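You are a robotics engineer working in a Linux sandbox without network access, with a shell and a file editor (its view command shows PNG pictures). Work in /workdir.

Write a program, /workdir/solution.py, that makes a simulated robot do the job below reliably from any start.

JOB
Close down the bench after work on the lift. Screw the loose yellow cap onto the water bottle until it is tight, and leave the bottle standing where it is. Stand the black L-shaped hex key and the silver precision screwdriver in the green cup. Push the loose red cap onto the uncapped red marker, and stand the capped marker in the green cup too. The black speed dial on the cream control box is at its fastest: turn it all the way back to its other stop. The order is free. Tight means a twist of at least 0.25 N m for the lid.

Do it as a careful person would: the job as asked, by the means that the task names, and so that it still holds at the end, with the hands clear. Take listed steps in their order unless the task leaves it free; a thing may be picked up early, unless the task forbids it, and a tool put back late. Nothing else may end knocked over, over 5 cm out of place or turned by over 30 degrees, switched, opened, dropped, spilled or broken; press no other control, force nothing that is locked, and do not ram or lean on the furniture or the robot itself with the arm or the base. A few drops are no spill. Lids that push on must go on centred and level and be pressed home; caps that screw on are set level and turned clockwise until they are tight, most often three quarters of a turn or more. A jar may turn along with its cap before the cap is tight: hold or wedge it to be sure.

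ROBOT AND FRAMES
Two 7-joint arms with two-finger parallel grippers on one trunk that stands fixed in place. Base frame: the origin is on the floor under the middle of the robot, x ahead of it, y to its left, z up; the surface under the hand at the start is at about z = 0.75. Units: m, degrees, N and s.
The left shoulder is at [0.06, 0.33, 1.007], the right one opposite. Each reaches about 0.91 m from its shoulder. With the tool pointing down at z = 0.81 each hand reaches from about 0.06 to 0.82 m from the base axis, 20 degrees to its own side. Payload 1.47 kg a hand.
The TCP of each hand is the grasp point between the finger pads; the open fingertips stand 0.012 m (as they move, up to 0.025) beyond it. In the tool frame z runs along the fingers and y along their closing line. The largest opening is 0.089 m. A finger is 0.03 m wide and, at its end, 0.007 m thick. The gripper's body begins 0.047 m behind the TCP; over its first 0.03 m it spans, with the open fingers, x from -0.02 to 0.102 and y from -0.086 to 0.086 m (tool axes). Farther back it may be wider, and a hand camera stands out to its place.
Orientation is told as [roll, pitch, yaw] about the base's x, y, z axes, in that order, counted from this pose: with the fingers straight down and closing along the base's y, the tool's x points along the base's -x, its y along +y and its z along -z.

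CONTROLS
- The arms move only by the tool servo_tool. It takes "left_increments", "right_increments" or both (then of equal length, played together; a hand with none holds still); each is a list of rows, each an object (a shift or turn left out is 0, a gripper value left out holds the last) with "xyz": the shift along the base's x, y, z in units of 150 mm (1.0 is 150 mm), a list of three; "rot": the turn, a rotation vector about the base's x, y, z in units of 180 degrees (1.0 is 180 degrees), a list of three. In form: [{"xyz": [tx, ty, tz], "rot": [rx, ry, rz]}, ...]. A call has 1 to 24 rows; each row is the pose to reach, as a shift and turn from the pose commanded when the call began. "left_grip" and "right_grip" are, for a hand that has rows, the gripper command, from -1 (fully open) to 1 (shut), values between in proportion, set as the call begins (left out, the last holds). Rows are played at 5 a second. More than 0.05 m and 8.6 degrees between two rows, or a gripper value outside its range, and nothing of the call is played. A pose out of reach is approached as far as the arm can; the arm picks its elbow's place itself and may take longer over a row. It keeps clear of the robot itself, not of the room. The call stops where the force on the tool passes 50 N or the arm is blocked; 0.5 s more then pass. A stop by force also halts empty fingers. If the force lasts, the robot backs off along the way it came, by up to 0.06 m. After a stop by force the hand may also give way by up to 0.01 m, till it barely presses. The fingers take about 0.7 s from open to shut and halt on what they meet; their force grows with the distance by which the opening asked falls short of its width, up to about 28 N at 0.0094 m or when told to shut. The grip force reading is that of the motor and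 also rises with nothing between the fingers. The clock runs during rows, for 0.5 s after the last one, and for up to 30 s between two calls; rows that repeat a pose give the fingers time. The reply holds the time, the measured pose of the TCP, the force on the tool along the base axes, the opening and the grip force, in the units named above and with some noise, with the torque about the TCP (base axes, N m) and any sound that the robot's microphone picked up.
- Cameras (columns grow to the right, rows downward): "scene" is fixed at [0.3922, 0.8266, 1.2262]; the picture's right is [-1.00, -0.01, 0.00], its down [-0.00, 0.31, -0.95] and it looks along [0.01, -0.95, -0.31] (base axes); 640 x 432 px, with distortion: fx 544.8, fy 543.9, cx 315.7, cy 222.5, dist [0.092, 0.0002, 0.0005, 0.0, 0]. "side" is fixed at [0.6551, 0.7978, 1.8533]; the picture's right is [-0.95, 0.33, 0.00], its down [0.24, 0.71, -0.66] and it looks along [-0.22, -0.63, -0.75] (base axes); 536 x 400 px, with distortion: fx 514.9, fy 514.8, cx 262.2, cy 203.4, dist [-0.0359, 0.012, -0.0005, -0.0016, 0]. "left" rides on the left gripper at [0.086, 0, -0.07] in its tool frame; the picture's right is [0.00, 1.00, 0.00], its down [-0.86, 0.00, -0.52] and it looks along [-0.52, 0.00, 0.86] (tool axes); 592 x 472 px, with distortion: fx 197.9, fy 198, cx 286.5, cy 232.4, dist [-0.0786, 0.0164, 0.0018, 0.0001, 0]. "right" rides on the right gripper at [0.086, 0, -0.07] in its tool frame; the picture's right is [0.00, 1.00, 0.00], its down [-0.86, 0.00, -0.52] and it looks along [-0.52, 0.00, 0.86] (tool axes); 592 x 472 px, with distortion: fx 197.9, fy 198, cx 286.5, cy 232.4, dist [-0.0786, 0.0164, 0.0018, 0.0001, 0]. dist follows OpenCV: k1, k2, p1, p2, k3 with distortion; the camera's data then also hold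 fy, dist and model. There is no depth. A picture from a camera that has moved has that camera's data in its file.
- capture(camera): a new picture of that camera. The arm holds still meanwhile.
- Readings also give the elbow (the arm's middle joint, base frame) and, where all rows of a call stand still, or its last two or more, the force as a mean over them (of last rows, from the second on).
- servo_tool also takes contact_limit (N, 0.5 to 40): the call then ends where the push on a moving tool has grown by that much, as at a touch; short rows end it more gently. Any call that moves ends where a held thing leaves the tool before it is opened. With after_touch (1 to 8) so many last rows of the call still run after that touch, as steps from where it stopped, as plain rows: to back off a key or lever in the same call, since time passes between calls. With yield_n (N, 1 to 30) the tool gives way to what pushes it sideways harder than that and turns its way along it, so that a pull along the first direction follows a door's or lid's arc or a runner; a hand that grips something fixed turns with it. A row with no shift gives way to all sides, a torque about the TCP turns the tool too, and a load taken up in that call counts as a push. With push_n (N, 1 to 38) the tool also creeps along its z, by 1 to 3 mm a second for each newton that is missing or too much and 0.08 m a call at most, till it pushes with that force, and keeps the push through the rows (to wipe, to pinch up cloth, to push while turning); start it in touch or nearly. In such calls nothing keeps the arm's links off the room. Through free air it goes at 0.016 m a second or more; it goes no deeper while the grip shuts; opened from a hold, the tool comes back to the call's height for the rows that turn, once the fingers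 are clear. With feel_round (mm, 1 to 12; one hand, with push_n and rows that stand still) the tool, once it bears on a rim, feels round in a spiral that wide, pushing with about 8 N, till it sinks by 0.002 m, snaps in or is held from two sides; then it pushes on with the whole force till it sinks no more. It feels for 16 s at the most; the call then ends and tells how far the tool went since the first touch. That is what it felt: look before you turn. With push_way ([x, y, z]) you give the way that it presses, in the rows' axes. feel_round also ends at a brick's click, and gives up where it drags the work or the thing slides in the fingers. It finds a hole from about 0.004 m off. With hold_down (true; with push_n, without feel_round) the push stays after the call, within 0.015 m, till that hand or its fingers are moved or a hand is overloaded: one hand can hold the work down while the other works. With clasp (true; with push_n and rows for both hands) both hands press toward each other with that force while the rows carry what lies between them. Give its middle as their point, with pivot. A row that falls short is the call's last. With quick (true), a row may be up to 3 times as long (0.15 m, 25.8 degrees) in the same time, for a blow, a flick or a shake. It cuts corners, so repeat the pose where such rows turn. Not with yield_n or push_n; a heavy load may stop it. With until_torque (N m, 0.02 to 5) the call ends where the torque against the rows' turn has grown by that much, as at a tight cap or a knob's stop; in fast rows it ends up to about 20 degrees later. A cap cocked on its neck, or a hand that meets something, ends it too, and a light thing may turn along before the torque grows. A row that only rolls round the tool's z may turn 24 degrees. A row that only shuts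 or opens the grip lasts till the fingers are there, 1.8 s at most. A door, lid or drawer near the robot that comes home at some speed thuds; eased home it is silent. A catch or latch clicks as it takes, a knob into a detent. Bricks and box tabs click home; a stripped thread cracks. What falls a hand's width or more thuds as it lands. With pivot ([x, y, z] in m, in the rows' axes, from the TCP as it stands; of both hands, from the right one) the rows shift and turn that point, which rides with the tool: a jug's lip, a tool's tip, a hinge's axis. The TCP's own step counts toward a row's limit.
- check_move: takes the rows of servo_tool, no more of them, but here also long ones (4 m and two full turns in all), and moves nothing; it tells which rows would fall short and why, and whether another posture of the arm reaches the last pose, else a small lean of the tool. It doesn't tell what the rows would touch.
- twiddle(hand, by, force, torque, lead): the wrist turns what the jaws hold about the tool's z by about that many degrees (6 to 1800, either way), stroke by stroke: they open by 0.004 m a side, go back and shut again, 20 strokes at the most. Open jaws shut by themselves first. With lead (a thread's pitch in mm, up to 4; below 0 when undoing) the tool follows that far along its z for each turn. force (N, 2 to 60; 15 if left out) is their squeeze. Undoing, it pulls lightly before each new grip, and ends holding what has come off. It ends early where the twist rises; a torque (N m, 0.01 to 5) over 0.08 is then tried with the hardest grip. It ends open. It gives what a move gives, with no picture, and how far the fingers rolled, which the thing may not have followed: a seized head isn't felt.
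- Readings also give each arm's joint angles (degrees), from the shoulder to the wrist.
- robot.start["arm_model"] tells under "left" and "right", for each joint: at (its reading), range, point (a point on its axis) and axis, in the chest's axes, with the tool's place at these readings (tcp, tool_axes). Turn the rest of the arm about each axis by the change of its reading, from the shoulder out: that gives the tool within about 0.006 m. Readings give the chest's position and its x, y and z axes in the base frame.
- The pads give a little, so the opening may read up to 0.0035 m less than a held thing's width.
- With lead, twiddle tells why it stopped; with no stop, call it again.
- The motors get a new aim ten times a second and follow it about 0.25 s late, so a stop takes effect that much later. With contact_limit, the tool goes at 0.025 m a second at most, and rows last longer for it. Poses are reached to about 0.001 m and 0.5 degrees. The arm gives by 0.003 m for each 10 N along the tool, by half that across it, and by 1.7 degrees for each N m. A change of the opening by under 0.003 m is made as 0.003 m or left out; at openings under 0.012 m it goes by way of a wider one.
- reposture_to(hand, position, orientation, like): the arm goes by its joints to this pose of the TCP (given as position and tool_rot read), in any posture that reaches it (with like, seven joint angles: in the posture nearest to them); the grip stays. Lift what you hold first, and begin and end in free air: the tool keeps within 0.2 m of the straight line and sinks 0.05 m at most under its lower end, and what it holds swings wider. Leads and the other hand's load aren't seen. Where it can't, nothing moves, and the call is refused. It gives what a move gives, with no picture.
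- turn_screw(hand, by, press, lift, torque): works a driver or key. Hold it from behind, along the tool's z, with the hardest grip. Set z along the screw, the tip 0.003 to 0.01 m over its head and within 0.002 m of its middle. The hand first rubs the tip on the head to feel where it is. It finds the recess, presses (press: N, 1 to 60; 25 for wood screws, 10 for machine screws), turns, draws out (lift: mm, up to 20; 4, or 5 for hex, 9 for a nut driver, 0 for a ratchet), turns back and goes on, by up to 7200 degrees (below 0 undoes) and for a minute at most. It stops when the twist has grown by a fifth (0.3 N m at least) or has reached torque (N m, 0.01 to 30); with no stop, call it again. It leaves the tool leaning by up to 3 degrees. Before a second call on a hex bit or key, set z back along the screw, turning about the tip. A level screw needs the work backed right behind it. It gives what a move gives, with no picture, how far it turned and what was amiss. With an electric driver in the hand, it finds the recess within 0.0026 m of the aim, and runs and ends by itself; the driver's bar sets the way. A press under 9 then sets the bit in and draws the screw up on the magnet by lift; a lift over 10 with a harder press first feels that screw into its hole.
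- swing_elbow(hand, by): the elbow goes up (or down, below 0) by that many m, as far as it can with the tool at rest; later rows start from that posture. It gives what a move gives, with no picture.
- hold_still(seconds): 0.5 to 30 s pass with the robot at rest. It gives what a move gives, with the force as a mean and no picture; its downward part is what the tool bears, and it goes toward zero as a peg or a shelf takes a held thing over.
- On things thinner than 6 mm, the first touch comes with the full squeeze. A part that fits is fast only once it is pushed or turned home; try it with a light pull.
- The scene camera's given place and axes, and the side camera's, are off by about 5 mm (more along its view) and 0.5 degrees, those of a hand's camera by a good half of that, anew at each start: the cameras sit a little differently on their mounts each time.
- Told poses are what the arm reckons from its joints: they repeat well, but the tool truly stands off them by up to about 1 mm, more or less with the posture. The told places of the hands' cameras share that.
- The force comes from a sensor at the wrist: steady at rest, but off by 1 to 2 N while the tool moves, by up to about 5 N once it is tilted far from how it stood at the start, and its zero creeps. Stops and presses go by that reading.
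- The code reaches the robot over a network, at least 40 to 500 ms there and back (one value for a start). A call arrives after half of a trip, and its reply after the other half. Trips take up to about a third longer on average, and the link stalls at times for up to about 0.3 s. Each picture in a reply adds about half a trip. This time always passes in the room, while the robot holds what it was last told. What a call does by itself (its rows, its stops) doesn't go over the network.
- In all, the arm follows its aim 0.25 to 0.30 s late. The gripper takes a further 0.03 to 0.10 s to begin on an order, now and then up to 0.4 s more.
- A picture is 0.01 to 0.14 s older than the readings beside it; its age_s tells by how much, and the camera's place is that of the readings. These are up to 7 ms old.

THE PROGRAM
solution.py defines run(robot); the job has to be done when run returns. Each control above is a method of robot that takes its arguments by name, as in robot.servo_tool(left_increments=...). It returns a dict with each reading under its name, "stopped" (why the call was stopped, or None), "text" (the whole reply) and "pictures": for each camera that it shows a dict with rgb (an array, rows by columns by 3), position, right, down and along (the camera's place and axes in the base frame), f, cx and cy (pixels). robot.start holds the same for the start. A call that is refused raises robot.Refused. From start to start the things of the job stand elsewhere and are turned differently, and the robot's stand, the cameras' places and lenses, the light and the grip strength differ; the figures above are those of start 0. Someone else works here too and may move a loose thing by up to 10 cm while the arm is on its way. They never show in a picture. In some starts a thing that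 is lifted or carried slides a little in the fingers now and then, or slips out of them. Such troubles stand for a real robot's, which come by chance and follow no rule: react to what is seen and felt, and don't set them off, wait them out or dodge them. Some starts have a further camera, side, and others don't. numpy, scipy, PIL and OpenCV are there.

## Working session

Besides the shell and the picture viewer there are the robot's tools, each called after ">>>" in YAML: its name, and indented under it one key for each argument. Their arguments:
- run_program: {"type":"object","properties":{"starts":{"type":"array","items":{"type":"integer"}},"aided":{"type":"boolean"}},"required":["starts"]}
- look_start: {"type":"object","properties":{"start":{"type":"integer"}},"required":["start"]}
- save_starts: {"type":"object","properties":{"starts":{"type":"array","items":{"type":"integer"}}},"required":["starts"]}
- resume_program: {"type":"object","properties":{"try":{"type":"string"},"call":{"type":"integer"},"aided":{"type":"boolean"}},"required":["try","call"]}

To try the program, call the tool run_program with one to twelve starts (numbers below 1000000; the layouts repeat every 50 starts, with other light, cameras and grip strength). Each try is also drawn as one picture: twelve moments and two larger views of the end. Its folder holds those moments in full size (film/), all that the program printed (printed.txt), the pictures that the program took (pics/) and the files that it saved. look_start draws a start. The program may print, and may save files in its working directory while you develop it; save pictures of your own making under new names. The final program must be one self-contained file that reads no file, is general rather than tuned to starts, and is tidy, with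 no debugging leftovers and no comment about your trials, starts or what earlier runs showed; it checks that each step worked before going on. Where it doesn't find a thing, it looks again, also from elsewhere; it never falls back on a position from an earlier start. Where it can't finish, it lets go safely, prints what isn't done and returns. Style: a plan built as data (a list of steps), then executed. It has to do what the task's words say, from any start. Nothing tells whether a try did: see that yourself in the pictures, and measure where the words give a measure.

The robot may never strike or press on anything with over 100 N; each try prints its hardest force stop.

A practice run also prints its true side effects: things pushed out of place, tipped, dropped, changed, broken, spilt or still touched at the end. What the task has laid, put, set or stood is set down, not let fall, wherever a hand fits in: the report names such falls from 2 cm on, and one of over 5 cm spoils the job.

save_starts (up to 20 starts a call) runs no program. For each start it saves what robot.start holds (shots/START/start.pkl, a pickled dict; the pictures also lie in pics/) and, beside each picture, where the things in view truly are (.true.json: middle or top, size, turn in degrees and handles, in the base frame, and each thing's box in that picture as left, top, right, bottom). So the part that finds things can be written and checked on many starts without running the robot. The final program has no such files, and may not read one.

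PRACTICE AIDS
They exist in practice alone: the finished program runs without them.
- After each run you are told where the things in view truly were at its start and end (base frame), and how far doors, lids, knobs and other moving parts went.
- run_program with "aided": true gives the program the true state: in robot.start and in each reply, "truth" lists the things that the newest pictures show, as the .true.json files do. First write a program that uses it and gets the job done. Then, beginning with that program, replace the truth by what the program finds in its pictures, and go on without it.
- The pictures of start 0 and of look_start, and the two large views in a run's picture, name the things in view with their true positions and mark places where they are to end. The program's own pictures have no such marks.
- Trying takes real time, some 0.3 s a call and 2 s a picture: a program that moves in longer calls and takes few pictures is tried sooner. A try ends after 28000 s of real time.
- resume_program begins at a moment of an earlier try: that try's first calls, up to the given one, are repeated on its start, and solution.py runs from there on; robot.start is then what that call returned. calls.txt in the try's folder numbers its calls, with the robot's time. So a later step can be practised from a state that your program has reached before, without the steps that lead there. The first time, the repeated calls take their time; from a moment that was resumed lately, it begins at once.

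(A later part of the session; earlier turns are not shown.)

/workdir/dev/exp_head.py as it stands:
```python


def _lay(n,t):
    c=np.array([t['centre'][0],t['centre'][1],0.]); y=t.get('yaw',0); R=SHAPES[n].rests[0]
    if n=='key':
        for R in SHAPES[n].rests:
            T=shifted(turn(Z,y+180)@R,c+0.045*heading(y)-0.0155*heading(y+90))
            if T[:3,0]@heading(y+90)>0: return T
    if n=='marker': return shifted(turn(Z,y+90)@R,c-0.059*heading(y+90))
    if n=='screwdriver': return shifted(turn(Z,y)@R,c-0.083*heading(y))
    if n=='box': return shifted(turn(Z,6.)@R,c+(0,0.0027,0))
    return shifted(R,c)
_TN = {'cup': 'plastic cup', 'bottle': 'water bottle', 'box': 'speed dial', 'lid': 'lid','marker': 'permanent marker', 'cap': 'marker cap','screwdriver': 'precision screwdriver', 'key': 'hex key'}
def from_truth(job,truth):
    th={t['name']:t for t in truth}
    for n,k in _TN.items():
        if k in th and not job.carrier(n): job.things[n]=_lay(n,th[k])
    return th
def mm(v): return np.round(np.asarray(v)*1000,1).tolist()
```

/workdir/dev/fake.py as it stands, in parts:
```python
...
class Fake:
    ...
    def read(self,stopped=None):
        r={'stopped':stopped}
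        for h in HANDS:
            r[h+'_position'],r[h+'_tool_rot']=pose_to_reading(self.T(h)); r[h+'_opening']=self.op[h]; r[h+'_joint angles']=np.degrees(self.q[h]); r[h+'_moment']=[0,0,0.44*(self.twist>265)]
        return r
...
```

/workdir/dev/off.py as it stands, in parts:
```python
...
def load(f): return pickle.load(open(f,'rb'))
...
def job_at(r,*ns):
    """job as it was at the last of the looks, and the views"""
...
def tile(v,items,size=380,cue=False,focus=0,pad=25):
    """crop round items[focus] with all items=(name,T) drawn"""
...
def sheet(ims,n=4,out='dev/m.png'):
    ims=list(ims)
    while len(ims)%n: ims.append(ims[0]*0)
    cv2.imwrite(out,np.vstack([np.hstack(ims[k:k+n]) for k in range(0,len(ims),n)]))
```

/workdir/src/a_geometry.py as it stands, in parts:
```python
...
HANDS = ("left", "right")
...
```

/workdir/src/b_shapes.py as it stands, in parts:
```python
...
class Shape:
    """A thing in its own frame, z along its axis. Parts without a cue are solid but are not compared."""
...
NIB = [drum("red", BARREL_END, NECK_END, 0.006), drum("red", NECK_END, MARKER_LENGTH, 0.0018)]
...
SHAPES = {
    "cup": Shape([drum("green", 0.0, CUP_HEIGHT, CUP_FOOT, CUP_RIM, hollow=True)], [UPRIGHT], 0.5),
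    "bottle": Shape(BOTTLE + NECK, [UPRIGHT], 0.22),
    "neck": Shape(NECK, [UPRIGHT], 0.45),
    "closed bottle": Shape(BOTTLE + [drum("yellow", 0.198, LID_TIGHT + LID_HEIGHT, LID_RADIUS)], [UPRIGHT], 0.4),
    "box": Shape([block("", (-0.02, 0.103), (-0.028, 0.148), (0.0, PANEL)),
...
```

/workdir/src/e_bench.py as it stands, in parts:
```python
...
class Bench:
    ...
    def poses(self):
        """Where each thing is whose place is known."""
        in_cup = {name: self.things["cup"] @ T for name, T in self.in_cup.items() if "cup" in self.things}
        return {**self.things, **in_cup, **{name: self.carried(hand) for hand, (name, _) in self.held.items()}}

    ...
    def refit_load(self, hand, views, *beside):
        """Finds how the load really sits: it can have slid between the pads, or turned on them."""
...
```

```bash
cd /workdir; sed -n '120,175p' runs/017_start0/log.txt | cut -c1-200; echo; grep -n "stand_in_cup key" runs/017_start1/log.txt | head -1
```

```text
141   351 cap_marker
141   351  take marker
143   362   close_in right marker
144   362    refit marker at [450.0, 101.0, 759.0] err [1.3, 0.6, 0.0] dyaw 0.3
147   366    refit marker at [450.0, 100.0, 759.0] err [1.3, -0.0, 0.0] dyaw -0.2
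150   371     . r 1 rows {'right_grip': 1.0} -> [432.6, 99.9, 780.7] op 17.7 F [0.9, -0.7, 1.0] M [0.06, 0.0, 0.01] None  []
151   373  take cap
153   380   close_in left cap
154   380    refit cap at [370.0, 261.0, 773.0] err [-0.3, -0.0, 0.0] tilt 0/0
157   384    refit cap at [372.0, 261.0, 773.0] err [1.5, 0.3, 0.0] tilt 0/0
160   389     . l 1 rows {'left_grip': 1.0} -> [371.1, 261.5, 797.4] op 19.9 F [-0.5, 0.2, 0.2] M [-0.03, -0.09, 0.0] None  []
167   408  load marker match 0.89 at [483.0, 182.0, 915.0] err [0.4, -1.0, -1.0] dyaw -82.1 grip [-45.9, -0.2, 12.6] [0.98, 0.0, 0.22]
167   408  load cap match 0.86 at [494.0, 292.0, 943.0] err [0.1, -0.2, -0.7] dyaw -135.5 grip [-2.5, -0.1, 48.0] [0.05, -0.01, -1.0]
167   408  cap in marker frame [-2.7, 4.3, 149.8] [0.038, 0.059, 0.998]
168   410  aim moved 5.1
170   410  load marker match 0.89 at [483.0, 182.0, 915.0] err [0.5, -0.9, -1.0] dyaw -82.2 grip [-45.9, -0.2, 12.8] [0.98, 0.01, 0.22]
170   410  load cap match 0.88 at [490.0, 271.0, 934.0] err [0.4, -1.0, 0.0] dyaw -145.3 grip [-2.7, 0.1, 48.4] [0.05, -0.01, -1.0]
170   410  cap in marker frame [-0.3, 0.3, 127.2] [-0.001, -0.001, 1.0]
171   412  aim moved 0.4
171   412  push_cap right left
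172   415     . l 15 rows {'contact_limit': 3.0} -> [490.3, 276.9, 934.2] op 19.9 F [-0.2, 1.1, -0.5] M [-0.05, -0.03, 0.05] stopped in row 8 (left hand): the force   []
173   432     . l 1 rows {'push_n': 22.0, 'push_way': [-0.07, -0.98, -0.21], 'feel_round': 4.0} -> [487.7, 271.6, 930.3] op 19.9 F [1.9, 7.5, 2.1] M [-0.14, -0.05, 0.15] None  []
175   432   load marker match 0.92 at [484.0, 177.0, 909.0] err [0.7, -0.3, -3.5] dyaw -83.0 grip [-46.3, -0.3, 13.6] [0.97, 0.01, 0.23]
175   432   load cap match 0.86 at [488.0, 246.0, 925.0] err [0.0, -1.4, -0.9] dyaw -145.9 grip [-2.4, 0.4, 49.4] [0.03, -0.02, -1.0]
175   432   cap in marker frame [0.2, 3.3, 106.9] [0.037, 0.012, 0.999]
178   435  load marker match 0.87 at [484.0, 181.0, 914.0] err [-0.2, -0.7, -0.9] dyaw -82.3 grip [-45.7, -0.5, 12.9] [0.98, 0.01, 0.21]
178   435  load cap match 0.87 at [489.0, 285.0, 932.0] err [-0.2, -0.7, -0.3] dyaw -144.0 grip [-3.0, 0.3, 48.9] [0.05, -0.01, -1.0]
178   435  cap in marker frame [0.9, -4.6, 141.5] [0.056, -0.011, 0.998]
179   436  aim moved 4.7
181   436  load marker match 0.88 at [484.0, 181.0, 914.0] err [-0.1, -1.2, -1.3] dyaw -82.3 grip [-46.1, -0.4, 12.7] [0.98, 0.01, 0.22]
181   436  load cap match 0.90 at [491.0, 272.0, 934.0] err [0.5, -0.1, -1.2] dyaw -146.9 grip [-2.5, 0.4, 48.3] [0.04, -0.01, -1.0]
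181   436  cap in marker frame [0.6, 1.1, 129.5] [-0.012, -0.003, 1.0]
182   438  aim moved 1.3
184   438  load marker match 0.88 at [484.0, 181.0, 914.0] err [-0.1, 0.1, -1.4] dyaw -82.3 grip [-45.9, -0.4, 13.0] [0.98, 0.01, 0.22]
184   438  load cap match 0.88 at [490.0, 265.0, 931.0] err [0.4, 0.1, -0.7] dyaw -145.7 grip [-2.2, 0.4, 48.5] [0.04, -0.01, -1.0]
184   438  cap in marker frame [0.0, 0.1, 122.0] [-0.007, -0.003, 1.0]
185   440  aim moved 0.1
185   440  push_cap right left
186   442     . l 15 rows {'contact_limit': 3.0} -> [490.1, 275.3, 933.2] op 19.9 F [-0.1, 1.2, 0.1] M [-0.02, -0.04, 0.05] stopped in row 8 (left hand): the force   []
187   446     . l 1 rows {'push_n': 22.0, 'push_way': [-0.07, -0.98, -0.2], 'feel_round': 4.0} -> [492.0, 262.8, 927.5] op 19.9 F [0.1, 1.4, -0.3] M [-0.03, -0.05, 0.06] stopped in row 1 (left hand): 
189   446   load marker match 0.92 at [489.0, 167.0, 906.0] err [-0.2, -1.1, -3.0] dyaw -82.5 grip [-46.3, -0.3, 13.8] [0.97, 0.0, 0.22]
189   446   load cap match 0.87 at [492.0, 237.0, 922.0] err [0.4, -0.9, -1.2] dyaw -143.9 grip [-2.1, 0.2, 49.2] [0.02, -0.01, -1.0]
189   446   cap in marker frame [1.3, 2.0, 108.0] [0.05, 0.028, 0.998]
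192   449  load marker match 0.88 at [489.0, 167.0, 907.0] err [0.5, -0.7, -1.8] dyaw -82.6 grip [-45.8, 0.1, 13.3] [0.98, 0.0, 0.21]
192   449  load cap match 0.88 at [496.0, 281.0, 930.0] err [-0.0, -0.6, -1.2] dyaw -142.0 grip [-3.0, 0.0, 48.7] [0.05, -0.01, -1.0]
192   449  cap in marker frame [0.8, -0.5, 152.5] [0.082, 0.017, 0.996]
193   451  aim moved 0.9
195   451  load marker match 0.90 at [489.0, 167.0, 907.0] err [0.4, -1.1, -1.7] dyaw -82.6 grip [-46.0, -0.1, 13.1] [0.98, 0.0, 0.21]
195   451  load cap match 0.88 at [496.0, 258.0, 925.0] err [0.2, -0.4, -0.0] dyaw -147.5 grip [-2.5, -0.1, 48.4] [0.05, -0.01, -1.0]
195   451  cap in marker frame [0.6, 0.1, 128.6] [0.002, -0.001, 1.0]
196   453  aim moved 0.6
196   453  push_cap right left
197   455     . l 15 rows {'contact_limit': 3.0} -> [497.5, 261.9, 925.2] op 19.9 F [-0.3, 0.6, -0.2] M [-0.03, -0.04, 0.07] stopped in row 8 (left hand): the force   []
198   466     . l 1 rows {'push_n': 22.0, 'push_way': [-0.08, -0.98, -0.19], 'feel_round': 4.0} -> [497.9, 232.7, 919.3] op 19.9 F [-0.3, 1.5, 0.3] M [-0.03, -0.02, -0.03] stopped in row 1 (left hand)
200   466   load marker match 0.79 at [493.0, 159.0, 908.0] err [1.4, 2.7, 4.8] dyaw -83.1 grip [-41.5, 0.2, 11.5] [0.99, -0.0, 0.16]
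200   466   load cap match 0.80 at [498.0, 205.0, 913.0] err [2.2, -2.9, -0.9] dyaw -141.8 grip [-5.0, 0.1, 51.0] [0.08, -0.0, -1.0]

190:232   581 stand_in_cup key
```

```bash
cd /workdir; awk '$1>=130 && $1<=330' runs/017_start1/log.txt | grep -v "found\|clutter" | cut -c1-190 | head -120
```

```text
130   330   neck at [404.0, -142.0, 856.0] err [3.6, 6.0, -0.5] tilt 0/0
130   330   load lid match 0.47 at [400.0, -146.0, 972.0] err [0.3, 0.5, -0.7] tilt 1/1 grip [-1.3, -0.1, 30.4] [-0.0, 0.02, -1.0]
133   333   neck at [401.0, -146.0, 856.0] err [0.7, 2.3, -0.5] tilt 0/0
133   333   load lid match 0.47 at [403.0, -141.0, 972.0] err [0.5, 0.6, -1.2] tilt 1/0 grip [-1.3, -0.4, 31.0] [-0.01, 0.02, -1.0]
135   338     . r 13 rows {'contact_limit': 3.0} -> [402.4, -146.1, 992.3] op 31.3 F [0.1, -0.2, 0.5] M [0.01, 0.03, 0.01] stopped in row 7 (right hand): the force  []
135   338   sits False [0.3, 0.2, 211.3] tilt 0.1
136   345     . r 1 rows {'push_n': 8.0, 'push_way': [-0.0, -0.0, -1.0], 'feel_round': 4.0} -> [400.8, -147.3, 986.4] op 31.3 F [0.4, -0.7, 1.0] M [0.05, -0.04, 0.01] stopped in row 1 (right
138   345   neck at [402.0, -143.0, 856.0] err [2.3, 5.5, -0.5] tilt 0/1
138   345   load lid match 0.43 at [400.0, -146.0, 962.0] err [0.2, 1.4, -0.8] tilt 1/1 grip [-1.3, -1.6, 30.7] [-0.01, 0.01, -1.0]
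138   345   sits False [-2.1, -3.1, 205.7] tilt 0.8
141   348   neck at [400.0, -145.0, 856.0] err [1.1, 3.6, -0.5] tilt 0/1
141   348   load lid match 0.49 at [400.0, -146.0, 975.0] err [0.1, 1.3, -1.5] tilt 1/1 grip [-1.2, -1.3, 31.0] [-0.02, 0.01, -1.0]
144   351   neck at [403.0, -142.0, 856.0] err [3.1, 6.3, -0.5] tilt 0/1
144   351   load lid match 0.47 at [400.0, -146.0, 973.0] err [0.1, 1.1, -1.2] tilt 0/0 grip [-1.1, -1.2, 31.2] [-0.02, 0.01, -1.0]
147   354   neck at [403.0, -142.0, 856.0] err [3.1, 6.3, -0.5] tilt 0/1
147   354   load lid match 0.47 at [402.0, -142.0, 973.0] err [0.5, 1.3, -1.3] tilt 0/0 grip [-1.0, -1.3, 31.3] [-0.02, 0.02, -1.0]
149   358     . r 13 rows {'contact_limit': 3.0} -> [405.1, -142.9, 992.9] op 31.3 F [0.0, 0.0, 0.4] M [0.0, 0.03, 0.0] stopped in row 6 (right hand): the force  []
149   358   sits False [1.4, 0.2, 211.6] tilt 0.4
150   376     . r 1 rows {'push_n': 8.0, 'push_way': [-0.0, -0.0, -1.0], 'feel_round': 4.0} -> [404.6, -143.0, 992.8] op 31.3 F [1.4, -0.1, 7.7] M [-0.07, 0.04, 0.01] None  []
152   376   neck at [403.0, -142.0, 856.0] err [4.1, 7.3, -0.5] tilt 0/0
152   376   load lid match 0.43 at [404.0, -141.0, 968.0] err [0.9, 1.7, -1.9] tilt 1/0 grip [-1.3, -1.3, 31.2] [-0.02, 0.02, -1.0]
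152   376   sits False [1.0, 0.4, 211.6] tilt 0.7
155   379   neck at [403.0, -141.0, 856.0] err [4.4, 7.7, -0.5] tilt 0/0
155   379   load lid match 0.48 at [402.0, -142.0, 977.0] err [0.9, 0.9, -1.1] tilt 0/1 grip [-1.0, -1.3, 31.4] [-0.02, 0.02, -1.0]
158   382   neck at [403.0, -141.0, 856.0] err [4.4, 7.7, -0.5] tilt 0/0
158   382   load lid match 0.46 at [404.0, -141.0, 972.0] err [0.8, 1.6, -2.0] tilt 1/1 grip [-1.1, -1.5, 31.6] [-0.02, 0.03, -1.0]
160   387     . r 13 rows {'contact_limit': 3.0} -> [404.5, -142.6, 992.6] op 31.3 F [-0.2, 0.0, 0.9] M [-0.01, 0.01, 0.01] stopped in row 7 (right hand): the force  []
160   387   sits False [-0.0, 0.2, 211.0] tilt 0.3
161   405     . r 1 rows {'push_n': 8.0, 'push_way': [-0.0, -0.0, -1.0], 'feel_round': 4.0} -> [404.7, -142.5, 992.3] op 31.3 F [1.5, -0.5, 7.7] M [-0.07, 0.03, 0.0] None  []
163   405   neck at [403.0, -141.0, 856.0] err [4.4, 7.7, -0.5] tilt 0/0
163   405   load lid match 0.42 at [404.0, -141.0, 968.0] err [0.6, 1.0, -1.5] tilt 0/1 grip [-1.2, -1.4, 31.3] [-0.02, 0.03, -1.0]
163   405   sits False [0.2, 0.3, 211.0] tilt 0.4
164   408   TROUBLE the lid does not sink onto the neck
164   408  TROUBLE the lid does not sink onto the neck
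164   408 recover
166   411 close_bottle
166   411  hold_bottle left
169   420   neck at [399.0, -148.0, 856.0] err [-0.8, 1.4, 0.5] tilt 0/0
171   425   neck at [396.0, -151.0, 856.0] err [-3.8, -1.8, 0.5] tilt 0/0
174   434     . l 1 rows {'left_grip': 1.0} -> [402.3, -146.6, 871.7] op 60.9 F [1.2, -0.3, 0.1] M [-0.04, 0.03, -0.16] None  []
174   434  seat_lid right
178   442   neck at [395.0, -151.0, 856.0] err [-3.6, -1.9, -0.5] tilt 0/0
178   442   load lid match 0.58 at [396.0, -150.0, 985.0] err [0.0, -0.8, -2.5] tilt 2/1 grip [-0.2, -1.0, 31.7] [-0.05, 0.04, -1.0]
181   445   neck at [400.0, -148.0, 856.0] err [1.1, 1.5, -0.5] tilt 0/0
181   445   load lid match 0.60 at [395.0, -150.0, 973.0] err [0.0, -0.0, -1.7] tilt 1/2 grip [0.9, -0.6, 31.1] [-0.04, 0.04, -1.0]
184   448   neck at [391.0, -154.0, 856.0] err [-8.4, -5.3, -0.5] tilt 0/0
184   448   load lid match 0.60 at [401.0, -147.0, 972.0] err [0.6, 1.1, -2.1] tilt 0/2 grip [1.2, -0.1, 31.4] [-0.04, 0.04, -1.0]
186   454     . r 13 rows {'contact_limit': 3.0} -> [390.0, -155.1, 992.4] op 31.3 F [-0.1, 0.1, 0.7] M [0.02, 0.02, 0.01] stopped in row 8 (right hand): the force  []
186   454   sits False [0.2, 0.0, 211.0] tilt 0.3
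187   471     . r 1 rows {'push_n': 8.0, 'push_way': [-0.0, -0.0, -1.0], 'feel_round': 4.0} -> [390.6, -155.3, 991.8] op 31.3 F [-0.8, 1.1, 8.3] M [0.13, 0.0, 0.01] None  []
189   471   neck at [390.0, -155.0, 856.0] err [-9.8, -5.5, 0.5] tilt 0/0
189   471   load lid match 0.57 at [392.0, -154.0, 968.0] err [-0.1, 0.8, -1.3] tilt 1/3 grip [1.1, 0.2, 30.6] [-0.03, 0.04, -1.0]
189   471   sits False [1.8, 0.4, 211.2] tilt 1.1
192   475   neck at [387.0, -157.0, 856.0] err [-13.0, -7.9, -0.5] tilt 0/0
192   475   load lid match 0.64 at [390.0, -156.0, 976.0] err [0.1, 1.1, -2.1] tilt 0/2 grip [1.0, 0.2, 30.7] [-0.02, 0.04, -1.0]
195   478   neck at [387.0, -157.0, 856.0] err [-13.0, -7.9, -0.5] tilt 0/0
195   478   load lid match 0.63 at [387.0, -157.0, 973.0] err [0.4, 1.2, -1.4] tilt 0/1 grip [1.0, 0.0, 31.2] [-0.04, 0.04, -1.0]
197   483     . r 13 rows {'contact_limit': 3.0} -> [386.1, -157.8, 992.1] op 31.3 F [0.0, -0.1, 0.4] M [0.01, 0.02, 0.0] stopped in row 7 (right hand): the force  []
197   483   sits False [0.0, -0.3, 210.9] tilt 0.2
198   500     . r 1 rows {'push_n': 8.0, 'push_way': [-0.0, -0.0, -1.0], 'feel_round': 4.0} -> [387.2, -157.6, 991.9] op 31.3 F [-0.2, 1.2, 7.5] M [0.09, -0.06, 0.01] None  []
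200   500   neck at [387.0, -157.0, 856.0] err [-13.0, -7.9, 0.5] tilt 0/0
200   500   load lid match 0.55 at [389.0, -156.0, 967.0] err [0.9, 1.6, -2.3] tilt 1/2 grip [1.0, 0.7, 31.8] [-0.04, 0.03, -1.0]
200   500   sits False [2.0, 0.6, 210.2] tilt 1.1
203   504   neck at [387.0, -157.0, 856.0] err [-13.0, -7.9, -0.5] tilt 0/0
203   504   load lid match 0.64 at [386.0, -158.0, 976.0] err [0.4, 0.7, -2.1] tilt 1/2 grip [1.0, 0.4, 31.5] [-0.04, 0.03, -1.0]
206   506   neck at [387.0, -157.0, 856.0] err [-13.0, -7.9, -0.5] tilt 0/0
206   506   load lid match 0.62 at [387.0, -157.0, 973.0] err [0.4, 1.4, -2.1] tilt 0/1 grip [1.0, 0.4, 31.3] [-0.04, 0.03, -1.0]
208   511     . r 13 rows {'contact_limit': 3.0} -> [386.4, -157.4, 992.5] op 31.3 F [-0.1, -0.4, 0.6] M [0.03, 0.01, 0.01] stopped in row 7 (right hand): the force  []
208   511   sits False [0.7, -0.2, 211.2] tilt 0.3
209   529     . r 1 rows {'push_n': 8.0, 'push_way': [-0.0, -0.0, -1.0], 'feel_round': 4.0} -> [386.3, -157.3, 992.1] op 31.3 F [1.2, 1.3, 6.7] M [0.1, -0.09, 0.0] None  []
211   529   neck at [387.0, -157.0, 856.0] err [-13.0, -7.9, -0.5] tilt 0/0
211   529   load lid match 0.54 at [388.0, -157.0, 967.0] err [1.1, 1.4, -2.1] tilt 1/2 grip [1.0, 0.7, 31.7] [-0.04, 0.02, -1.0]
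211   529   sits False [1.3, 0.4, 210.4] tilt 1.2
212   532   TROUBLE the lid does not sink onto the neck
212   532  TROUBLE the lid does not sink onto the neck
212   532 recover
214   536 let_go
214   536  set_down right
219   557     . r 16 rows {'contact_limit': 3.0} -> [590.4, -333.1, 779.5] op 31.3 F [0.1, 0.0, 0.6] M [0.02, 0.05, 0.02] stopped in row 16 (right hand): the forc  []
222   560   refit lid at [590.0, -333.0, 757.0] err [1.3, -0.1, 0.5] tilt 0/0
222   560 turn_dial
224   566  refit box at [794.0, -6.0, 804.0] err [1.6, -2.9, -0.0] head 5.9 dialyaw 70.0
224   566  dial True -37.0
228   577    . r 21 rows {'until_torque': 0.3} -> [792.7, -4.3, 832.3] op 11.2 F [0.3, -0.9, 0.2] M [0.04, 0.1, 0.03] None click []
232   581  refit box at [793.0, -7.0, 804.0] err [1.3, -3.8, -0.0] head 5.9 dialyaw -0.0
232   581  dial True 35.0
232   581 stand_in_cup key
232   581  take key
232   581   take key
234   594    close_in left key
235   594     refit key at [450.0, 377.0, 753.0] err [-0.4, -0.1, 0.8] dyaw -0.1
238   599     refit key at [449.0, 376.0, 753.0] err [-1.0, -0.6, 0.8] dyaw -0.2
242   608      . l 8 rows {'push_n': 5.0, 'push_way': [-0.0, -0.0, -1.0]} -> [449.7, 361.9, 775.3] op 13.3 F [-1.0, -0.1, 5.7] M [0.04, 0.3, 0.01] None  []
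243   609      . l 1 rows {'left_grip': 1.0} -> [450.6, 361.2, 775.0] op 6.1 F [0.8, -1.0, 4.2] M [0.03, 0.22, 0.0] None  []
244   611   set_down left
245   614      . l 12 rows {} -> [507.9, 336.8, 832.9] op 0.0 F [1.2, -0.4, -0.5] M [0.06, 0.18, 0.01] stopped in row 5 (left hand): the held t  []
246   618    TROUBLE the key slipped from the fingers
246   618   TROUBLE the key slipped from the fingers
246   618  TROUBLE the key slipped from the fingers
246   618 recover
248   620 stand_in_cup key
248   620  survey
252   629  take key
255   650   close_in right key
256   650    refit key at [331.0, -119.0, 753.0] err [-104.6, -571.0, 0.8] dyaw -51.9
261   673     . repost l None [1.0, -0.0, -1.0, 0.0, -0.0, -0.0, 0.0]
262   676   close_in left key
263   676    refit key at [330.0, -121.0, 753.0] err [-105.7, -572.6, 0.8] dyaw -52.0
266   681    refit key at [329.0, -210.0, 753.0] err [-107.4, -662.0, 0.8] dyaw -52.5
271   704   close_in right key
272   704    refit key at [331.0, -84.0, 753.0] err [-104.5, -535.8, 0.8] dyaw 127.1
277   734   close_in left key
278   734    refit key at [330.0, -85.0, 753.0] err [-106.1, -537.0, 0.8] dyaw 126.9
281   740    refit key at [330.0, -206.0, 753.0] err [-106.5, -658.1, 0.8] dyaw -52.6
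286   763   close_in right key
287   763    refit key at [332.0, -83.0, 753.0] err [-104.1, -535.5, 0.8] dyaw -51.7
292   786   close_in left key
293   786    refit key at [330.0, -83.0, 753.0] err [-106.5, -535.5, 0.8] dyaw -51.9
296   792    refit key at [329.0, -143.0, 753.0] err [-106.8, -595.4, 0.8] dyaw -51.5
298   804   close_in left key
```

```bash
cd /workdir; sed -n '2,11p' runs/017_start1/log.txt | cut -c1-200; awk '$1>=330' runs/017_start1/log.txt | grep -v "found\|clutter\|refit key\|close_in .* key\|repost" | cut -c1-250 | head -100
```

```text
 10    30   found cup at [567.0, -152.0, 800.0] err [-0.3, -0.1, 0.0] tilt 0/0
 10    30   found box at [791.0, -6.0, 804.0] err [-0.7, -2.9, -0.0] head 5.0 dialyaw 70.0
 10    30   found bottle at [402.0, -144.0, 856.0] err [-0.8, 1.5, 0.5] tilt 0/0
 10    30   found marker at [498.0, 0.0, 759.0] err [-1.0, 0.3, 0.0] dyaw -0.2
 10    30   found lid at [698.0, -199.0, 756.0] err [-1.9, 0.8, 0.5] tilt 0/0
 10    30   found cap at [420.0, 161.0, 773.0] err [-0.3, -0.5, 0.0] tilt 0/0
 10    30   found screwdriver at [373.0, -413.0, 759.0] err [-1.1, 1.6, -0.2] dyaw 0.6
 10    30   found key at [450.0, 376.0, 753.0] err [0.1, -0.8, 0.8] dyaw -0.0
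 10    30   clutter 3948 top [[0.38, 0.79], [0.35, 0.76], [0.34, -0.19], [0.35, -0.68], [0.91, -1.0], [1.2, -1.0], [1.2, 0.28], [1.18, 0.63], [1.12, 0.8], [0.79, 0.8]]
 10    30 close_bottle
344   971 recover
346   973 stand_in_cup key
346   973  take key
349   985   take key
349   985 recover
351   988 let_go
351   988 cap_marker
351   988  take marker
353   996   close_in right marker
354   996    refit marker at [499.0, -1.0, 759.0] err [0.2, -0.8, 0.0] dyaw -0.2
357  1001    refit marker at [495.0, -1.0, 759.0] err [-3.5, -0.9, 0.0] dyaw -0.3
360  1008     . r 1 rows {'right_grip': 1.0} -> [477.9, -0.4, 779.4] op 17.7 F [-0.3, 0.1, -0.3] M [0.0, -0.04, 0.01] None  []
361  1010  take cap
364  1022   close_in left cap
365  1022    refit cap at [420.0, 160.0, 773.0] err [0.3, -0.9, 0.0] tilt 0/0
368  1027    refit cap at [420.0, 159.0, 773.0] err [-0.1, -1.7, 0.0] tilt 0/0
371  1033     . l 1 rows {'left_grip': 1.0} -> [419.3, 159.3, 798.5] op 18.4 F [0.4, -0.6, 0.1] M [0.09, 0.06, 0.0] None  []
378  1052  load marker match 0.74 at [593.0, 231.0, 894.0] err [2.1, 0.4, -3.4] dyaw -17.9 grip [-39.9, 0.0, 15.2] [0.98, -0.0, 0.19]
378  1052  load cap match 0.96 at [531.0, 316.0, 922.0] err [2.4, -0.2, -0.2] dyaw -4.3 grip [-0.5, -0.1, 49.2] [0.03, -0.0, -1.0]
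378  1052  cap in marker frame [-1.0, 6.8, 144.1] [-0.028, 0.038, 0.999]
379  1055  aim moved 6.8
381  1055  load marker match 0.75 at [593.0, 231.0, 894.0] err [2.3, 0.2, -3.1] dyaw -17.8 grip [-40.0, 0.0, 15.2] [0.98, -0.0, 0.19]
381  1055  load cap match 0.95 at [541.0, 305.0, 912.0] err [2.3, -1.0, -0.1] dyaw -2.8 grip [0.3, -0.1, 48.9] [0.01, 0.0, -1.0]
381  1055  cap in marker frame [-0.6, 0.0, 128.1] [0.022, -0.005, 1.0]
382  1058  aim moved 0.6
382  1058  push_cap right left
383  1060     . l 15 rows {'contact_limit': 3.0} -> [533.1, 316.3, 913.7] op 18.4 F [-0.1, -1.0, 0.5] M [0.06, 0.07, 0.18] stopped in row 5 (left hand): the force   []
384  1067     . l 1 rows {'push_n': 22.0, 'push_way': [0.57, -0.8, -0.2], 'feel_round': 4.0} -> [557.3, 288.8, 905.3] op 18.0 F [-0.3, -0.7, 0.6] M [0.0, 0.03, 0.13] stopped in row 1 (left hand): it sank an  []
386  1067   load marker match 0.74 at [611.0, 213.0, 888.0] err [2.5, -1.0, -3.9] dyaw -17.4 grip [-41.5, 0.1, 15.6] [0.98, -0.0, 0.19]
386  1067   load cap match 0.93 at [570.0, 270.0, 903.0] err [1.8, -1.2, 0.3] dyaw 1.2 grip [1.1, -0.1, 45.8] [-0.04, 0.02, -1.0]
386  1067   cap in marker frame [0.0, 5.0, 108.1] [0.077, -0.053, 0.996]
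389  1070  load marker match 0.75 at [611.0, 214.0, 889.0] err [1.7, -0.4, -3.2] dyaw -17.0 grip [-40.9, 0.2, 15.9] [0.99, -0.0, 0.17]
389  1070  load cap match 0.94 at [546.0, 308.0, 911.0] err [1.9, -0.3, 0.9] dyaw -4.1 grip [-0.4, -0.4, 45.6] [0.04, 0.01, -1.0]
389  1070  cap in marker frame [1.2, 2.0, 152.4] [-0.007, -0.068, 0.998]
390  1074  aim moved 2.3
392  1074  load marker match 0.73 at [611.0, 214.0, 889.0] err [1.7, 0.2, -3.2] dyaw -16.8 grip [-40.4, 0.5, 16.5] [0.99, -0.01, 0.17]
392  1074  load cap match 0.94 at [559.0, 288.0, 906.0] err [1.5, -0.0, 0.2] dyaw -1.4 grip [0.7, -0.3, 45.5] [-0.01, 0.0, -1.0]
392  1074  cap in marker frame [-0.4, 0.5, 127.5] [0.053, -0.014, 0.999]
393  1077  aim moved 0.6
393  1077  push_cap right left
394  1079     . l 15 rows {'contact_limit': 3.0} -> [555.1, 297.1, 908.7] op 18.0 F [-0.4, -1.0, 0.6] M [0.06, 0.06, 0.17] stopped in row 5 (left hand): the force   []
395  1086     . l 1 rows {'push_n': 22.0, 'push_way': [0.55, -0.81, -0.19], 'feel_round': 4.0} -> [579.6, 271.8, 899.9] op 18.0 F [-0.7, -0.9, 0.1] M [0.04, 0.04, 0.13] stopped in row 1 (left hand): it sank an  []
397  1086   load marker match 0.74 at [628.0, 195.0, 884.0] err [1.4, 0.2, -3.3] dyaw -16.6 grip [-41.8, -0.1, 17.0] [0.99, 0.0, 0.16]
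397  1086   load cap match 0.93 at [590.0, 254.0, 897.0] err [1.0, -0.9, -0.5] dyaw 1.3 grip [0.9, -0.1, 43.7] [-0.06, -0.0, -1.0]
397  1086   cap in marker frame [-0.5, 1.3, 107.6] [0.062, -0.051, 0.997]
400  1090  load marker match 0.74 at [628.0, 194.0, 884.0] err [2.2, -0.6, -2.9] dyaw -16.4 grip [-42.3, -0.1, 16.4] [0.99, -0.0, 0.16]
400  1090  load cap match 0.95 at [567.0, 292.0, 905.0] err [1.6, -1.0, 0.5] dyaw -3.5 grip [-0.8, -0.0, 43.7] [0.03, -0.01, -1.0]
400  1090  cap in marker frame [0.7, -0.1, 153.2] [-0.037, -0.046, 0.998]
401  1093  aim moved 0.7
403  1093  load marker match 0.73 at [628.0, 194.0, 884.0] err [1.4, -0.7, -2.8] dyaw -16.4 grip [-42.3, 0.1, 16.4] [0.99, -0.0, 0.16]
403  1093  load cap match 0.94 at [579.0, 270.0, 902.0] err [2.0, -0.8, 0.7] dyaw -2.1 grip [0.0, 0.2, 43.3] [0.0, -0.01, -1.0]
403  1093  cap in marker frame [-0.3, 1.2, 128.2] [0.03, -0.009, 1.0]
404  1096  aim moved 1.2
406  1096  load marker match 0.74 at [628.0, 194.0, 884.0] err [2.3, -0.5, -2.6] dyaw -16.4 grip [-42.1, -0.0, 16.5] [0.99, -0.0, 0.15]
406  1096  load cap match 0.95 at [583.0, 267.0, 900.0] err [1.9, -0.3, 0.9] dyaw -1.8 grip [0.6, 0.5, 43.1] [-0.02, -0.02, -1.0]
406  1096  cap in marker frame [-0.8, -0.6, 122.7] [0.017, -0.012, 1.0]
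407  1099  aim moved 1.0
407  1099  push_cap right left
408  1101     . l 15 rows {'contact_limit': 3.0} -> [575.9, 277.7, 903.0] op 18.0 F [-0.4, -0.8, 0.3] M [0.05, 0.05, 0.13] stopped in row 5 (left hand): the force   []
409  1107     . l 1 rows {'push_n': 22.0, 'push_way': [0.53, -0.83, -0.19], 'feel_round': 4.0} -> [597.2, 253.1, 895.5] op 18.0 F [-0.1, -0.6, 0.2] M [0.07, 0.06, 0.12] stopped in row 1 (left hand): it sank an  []
411  1107   load marker match 0.74 at [646.0, 175.0, 878.0] err [2.5, -1.1, -4.1] dyaw -14.0 grip [-42.6, 0.4, 16.3] [0.99, -0.01, 0.16]
411  1107   load cap match 0.93 at [607.0, 235.0, 891.0] err [1.4, -1.8, 0.2] dyaw 0.8 grip [0.9, 0.7, 44.0] [-0.07, -0.02, -1.0]
411  1107   cap in marker frame [-0.9, 2.4, 108.6] [0.065, 0.014, 0.998]
412  1111  TROUBLE the cap does not go home
412  1111 recover
412  1111 cap_marker
417  1126  load marker match 0.80 at [479.0, 20.0, 907.0] err [0.9, -1.0, -1.7] dyaw -23.4 grip [-42.6, -0.6, 15.6] [0.99, 0.0, 0.16]
417  1126  load cap match 0.88 at [488.0, 133.0, 920.0] err [0.2, -1.2, 0.7] dyaw 175.5 grip [-2.1, -0.1, 43.1] [0.02, -0.01, -1.0]
417  1126  cap in marker frame [-2.8, -0.8, 150.0] [0.102, 0.014, 0.995]
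418  1129  aim moved 2.9
420  1129  load marker match 0.82 at [479.0, 20.0, 907.0] err [1.0, -1.1, -1.8] dyaw -23.5 grip [-42.6, -0.6, 15.6] [0.99, 0.0, 0.16]
420  1129  load cap match 0.84 at [486.0, 112.0, 918.0] err [0.2, -1.5, 0.6] dyaw 174.5 grip [-1.8, -0.5, 43.0] [-0.0, 0.0, -1.0]
420  1129  cap in marker frame [0.4, 0.2, 128.5] [-0.016, -0.011, 1.0]
421  1132  aim moved 0.4
421  1132  push_cap right left
422  1134     . l 15 rows {'contact_limit': 3.0} -> [483.9, 110.0, 917.9] op 18.0 F [0.5, -0.5, 0.3] M [-0.04, 0.0, -0.02] stopped in row 8 (left hand): the force   []
423  1139     . l 1 rows {'push_n': 22.0, 'push_way': [-0.08, -0.99, -0.11], 'feel_round': 4.0} -> [486.9, 97.5, 911.9] op 18.0 F [0.3, -0.3, 0.1] M [0.01, 0.01, 0.0] stopped in row 1 (left hand): it sank an  []
425  1139   load marker match 0.82 at [483.0, 6.0, 903.0] err [1.0, -1.3, -2.4] dyaw -20.5 grip [-42.8, -0.6, 15.4] [0.99, 0.0, 0.16]
425  1139   load cap match 0.84 at [488.0, 77.0, 910.0] err [-0.2, -2.4, 0.8] dyaw 173.8 grip [-1.7, -0.7, 43.9] [-0.01, 0.02, -1.0]
425  1139   cap in marker frame [1.1, 0.8, 107.4] [0.039, 0.005, 0.999]
428  1143  load marker match 0.81 at [483.0, 6.0, 903.0] err [0.5, -1.8, -2.3] dyaw -20.5 grip [-42.7, -1.0, 15.5] [0.99, 0.01, 0.16]
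428  1143  load cap match 0.85 at [492.0, 122.0, 914.0] err [-0.3, -1.2, 0.9] dyaw 176.4 grip [-2.6, -0.9, 43.5] [0.04, 0.02, -1.0]
428  1143  cap in marker frame [0.0, 0.4, 152.6] [0.084, 0.015, 0.996]
429  1146  aim moved 0.4
431  1146  load marker match 0.81 at [483.0, 6.0, 903.0] err [0.6, -0.7, -2.3] dyaw -20.5 grip [-42.6, -1.0, 15.6] [0.99, 0.01, 0.16]
431  1146  load cap match 0.85 at [492.0, 97.0, 912.0] err [-0.2, -1.6, 1.0] dyaw 175.2 grip [-1.8, -0.8, 43.3] [-0.0, 0.02, -1.0]
431  1146  cap in marker frame [0.5, 1.0, 128.0] [-0.038, -0.018, 0.999]
432  1148  aim moved 1.1
434  1148  load marker match 0.81 at [483.0, 6.0, 903.0] err [0.7, -1.6, -2.3] dyaw -20.5 grip [-42.5, -0.8, 15.8] [0.99, 0.0, 0.16]
434  1148  load cap match 0.84 at [492.0, 93.0, 910.0] err [-0.3, -1.1, 0.9] dyaw 172.9 grip [-1.9, -0.8, 43.0] [-0.01, 0.02, -1.0]
434  1148  cap in marker frame [-0.3, -1.3, 123.2] [-0.012, 0.003, 1.0]
435  1151  aim moved 1.3
435  1151  push_cap right left
436  1154     . l 15 rows {'contact_limit': 3.0} -> [488.8, 96.3, 911.5] op 18.0 F [0.2, -0.7, 0.1] M [0.0, 0.01, -0.03] stopped in row 9 (left hand): the force   []
437  1172     . l 1 rows {'push_n': 22.0, 'push_way': [-0.09, -0.99, -0.1], 'feel_round': 4.0} -> [490.6, 64.7, 908.3] op 18.0 F [1.4, -1.0, -0.6] M [0.03, 0.03, -0.01] stopped in row 1 (left hand): it sank an snap []
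439  1172   load marker match 0.79 at [486.0, -5.0, 901.0] err [1.4, 0.7, 0.9] dyaw -20.0 grip [-39.7, -0.4, 14.5] [0.99, 0.0, 0.14]
439  1172   load cap match 0.76 at [491.0, 43.0, 906.0] err [-0.2, -3.2, 0.6] dyaw 177.7 grip [-3.3, -0.8, 44.9] [0.07, 0.03, -1.0]
439  1172   cap in marker frame [-1.6, -0.6, 84.6] [0.098, 0.012, 0.995]
439  1172  keep_capped_marker right left
441  1178 stand_in_cup capped marker
```

```bash
cd /workdir; ls runs/017_start1 | grep -v "^[os][0-9]"; grep -E "^ *(38[3-5]|395|423|437)\b" runs/017_start1/calls.txt | cut -c1-600; grep -E "^ *(17[2-3]|187|198)\b" runs/017_start0/calls.txt | cut -c1-600; python - <<'E'
import pickle
for n in (381,386,389,392,397):
    s=pickle.load(open('/workdir/runs/017_start1/s%03d.pkl'%n,'rb'))['state']
    print(n,{k:s[k] for k in s if k.startswith('right') and 'elbow' not in k})
print(s.keys())
E
```

```text
calls.txt
clutter.pkl
film
film.png
log.txt
pics
printed.txt
solution.py
383 1059.6 s servo_tool
384 1066.6 s servo_tool
385 1066.9 s capture
395 1085.7 s servo_tool
423 1139.2 s servo_tool
437 1172.1 s servo_tool
172 414.6 s servo_tool
173 432.1 s servo_tool
187 446.5 s servo_tool
198 465.7 s servo_tool
381 {'right_position': [0.6002, 0.2041, 0.9092], 'right_tool_rot': [28.0, 21.1, -49.8], 'right_ft_force': [1.2, -0.3, 0.0], 'right_moment': [0.03, 0.16, 0.11], 'right_opening': 0.0177, 'right_grip_force': 28.1, 'right_joint angles': [4.2, 60.8, 59.4, 74.4, -42.9, 38.9, -65.7], 'right_mean force': [1.31, -0.02, 0.15], "right joints allow a turn about the tool's z of": [280.0, -120.0]}
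386 {'right_position': [0.6165, 0.187, 0.9046], 'right_tool_rot': [27.7, 19.8, -51.6], 'right_ft_force': [1.1, -1.1, -0.3], 'right_moment': [0.04, 0.1, 0.08], 'right_opening': 0.0177, 'right_grip_force': 28.1, 'right_joint angles': [3.4, 60.4, 58.1, 74.1, -43.1, 39.1, -65.5], 'right_mean force': [8.0, -9.98, -2.19], "right joints allow a turn about the tool's z of": [280.0, -120.0]}
389 {'right_position': [0.6162, 0.1873, 0.9047], 'right_tool_rot': [27.7, 19.9, -51.6], 'right_ft_force': [1.0, -0.3, -0.2], 'right_moment': [0.06, 0.13, 0.09], 'right_opening': 0.0177, 'right_grip_force': 28.0, 'right_joint angles': [3.4, 60.4, 58.1, 74.1, -43.1, 39.1, -65.5], 'right_mean force': [8.0, -9.98, -2.19], "right joints allow a turn about the tool's z of": [280.0, -120.0]}
392 {'right_position': [0.6163, 0.1872, 0.9047], 'right_tool_rot': [27.7, 19.9, -51.6], 'right_ft_force': [1.1, -0.4, 0.0], 'right_moment': [0.04, 0.15, 0.11], 'right_opening': 0.0177, 'right_grip_force': 28.3, 'right_joint angles': [3.4, 60.4, 58.1, 74.1, -43.1, 39.1, -65.5], 'right_mean force': [8.0, -9.98, -2.19], "right joints allow a turn about the tool's z of": [280.0, -120.0]}
397 {'right_position': [0.6325, 0.1695, 0.9006], 'right_tool_rot': [27.4, 18.6, -53.4], 'right_ft_force': [1.7, -0.8, 0.1], 'right_moment': [0.02, 0.13, 0.06], 'right_opening': 0.0177, 'right_grip_force': 27.9, 'right_joint angles': [2.6, 60.0, 56.9, 73.8, -43.3, 39.3, -65.4], 'right_mean force': [7.71, -9.82, -2.04], "right joints allow a turn about the tool's z of": [280.0, -120.0]}
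dict_keys(['stopped', 't', 'left_position', 'left_tool_rot', 'left_ft_force', 'left_moment', 'left_opening', 'left_grip_force', 'left_joint angles', 'left_elbow', 'right_position', 'right_tool_rot', 'right_ft_force', 'right_moment', 'right_opening', 'right_grip_force', 'right_joint angles', 'right_elbow', 'chest position', 'chest axes', 'truth', 'arm_model', "left joints allow a turn about the tool's z of", 'left_mean force', 'right_mean force', 'taken', "right joints allow a turn about the tool's z of", 'stopped in row 6 (right hand)', 'the right tool went since the first touch', 'stopped in row 1 (right hand)', 'stopped in row 5 (right hand)', 'stopped in row 7 (right hand)', 'stopped in row 8 (right hand)', 'stopped in row 16 (right hand)', 'heard', 'stopped in row 5 (left hand)', 'the left tool went since the first touch', 'stopped in row 1 (left hand)'])
```

```bash
cd /workdir; cat > dev/t1.py <<'E'
exec(open('dev/off.py').read())
ims=[]
for d,ns in(('runs/017_start0',(183,184)),('runs/017_start0',(174,175)),('runs/017_start1',(405,406)),('runs/017_start1',(433,434)),('runs/017_start1',(380,381)),('runs/017_start1',(385,386))):
    rundir=lambda r:d
    job,vs=job_at(17,*ns)
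    for h in HANDS: job.refit_load(h,vs)
    P=job.poses()
    SHAPES['nib']=Shape(NIB,[])
    for v in vs: ims.append(tile(v,[('nib',P['marker']),('cap',P['cap'])],pad=22))
sheet(ims,4)
E
python dev/t1.py
```

```text
(no output)
```

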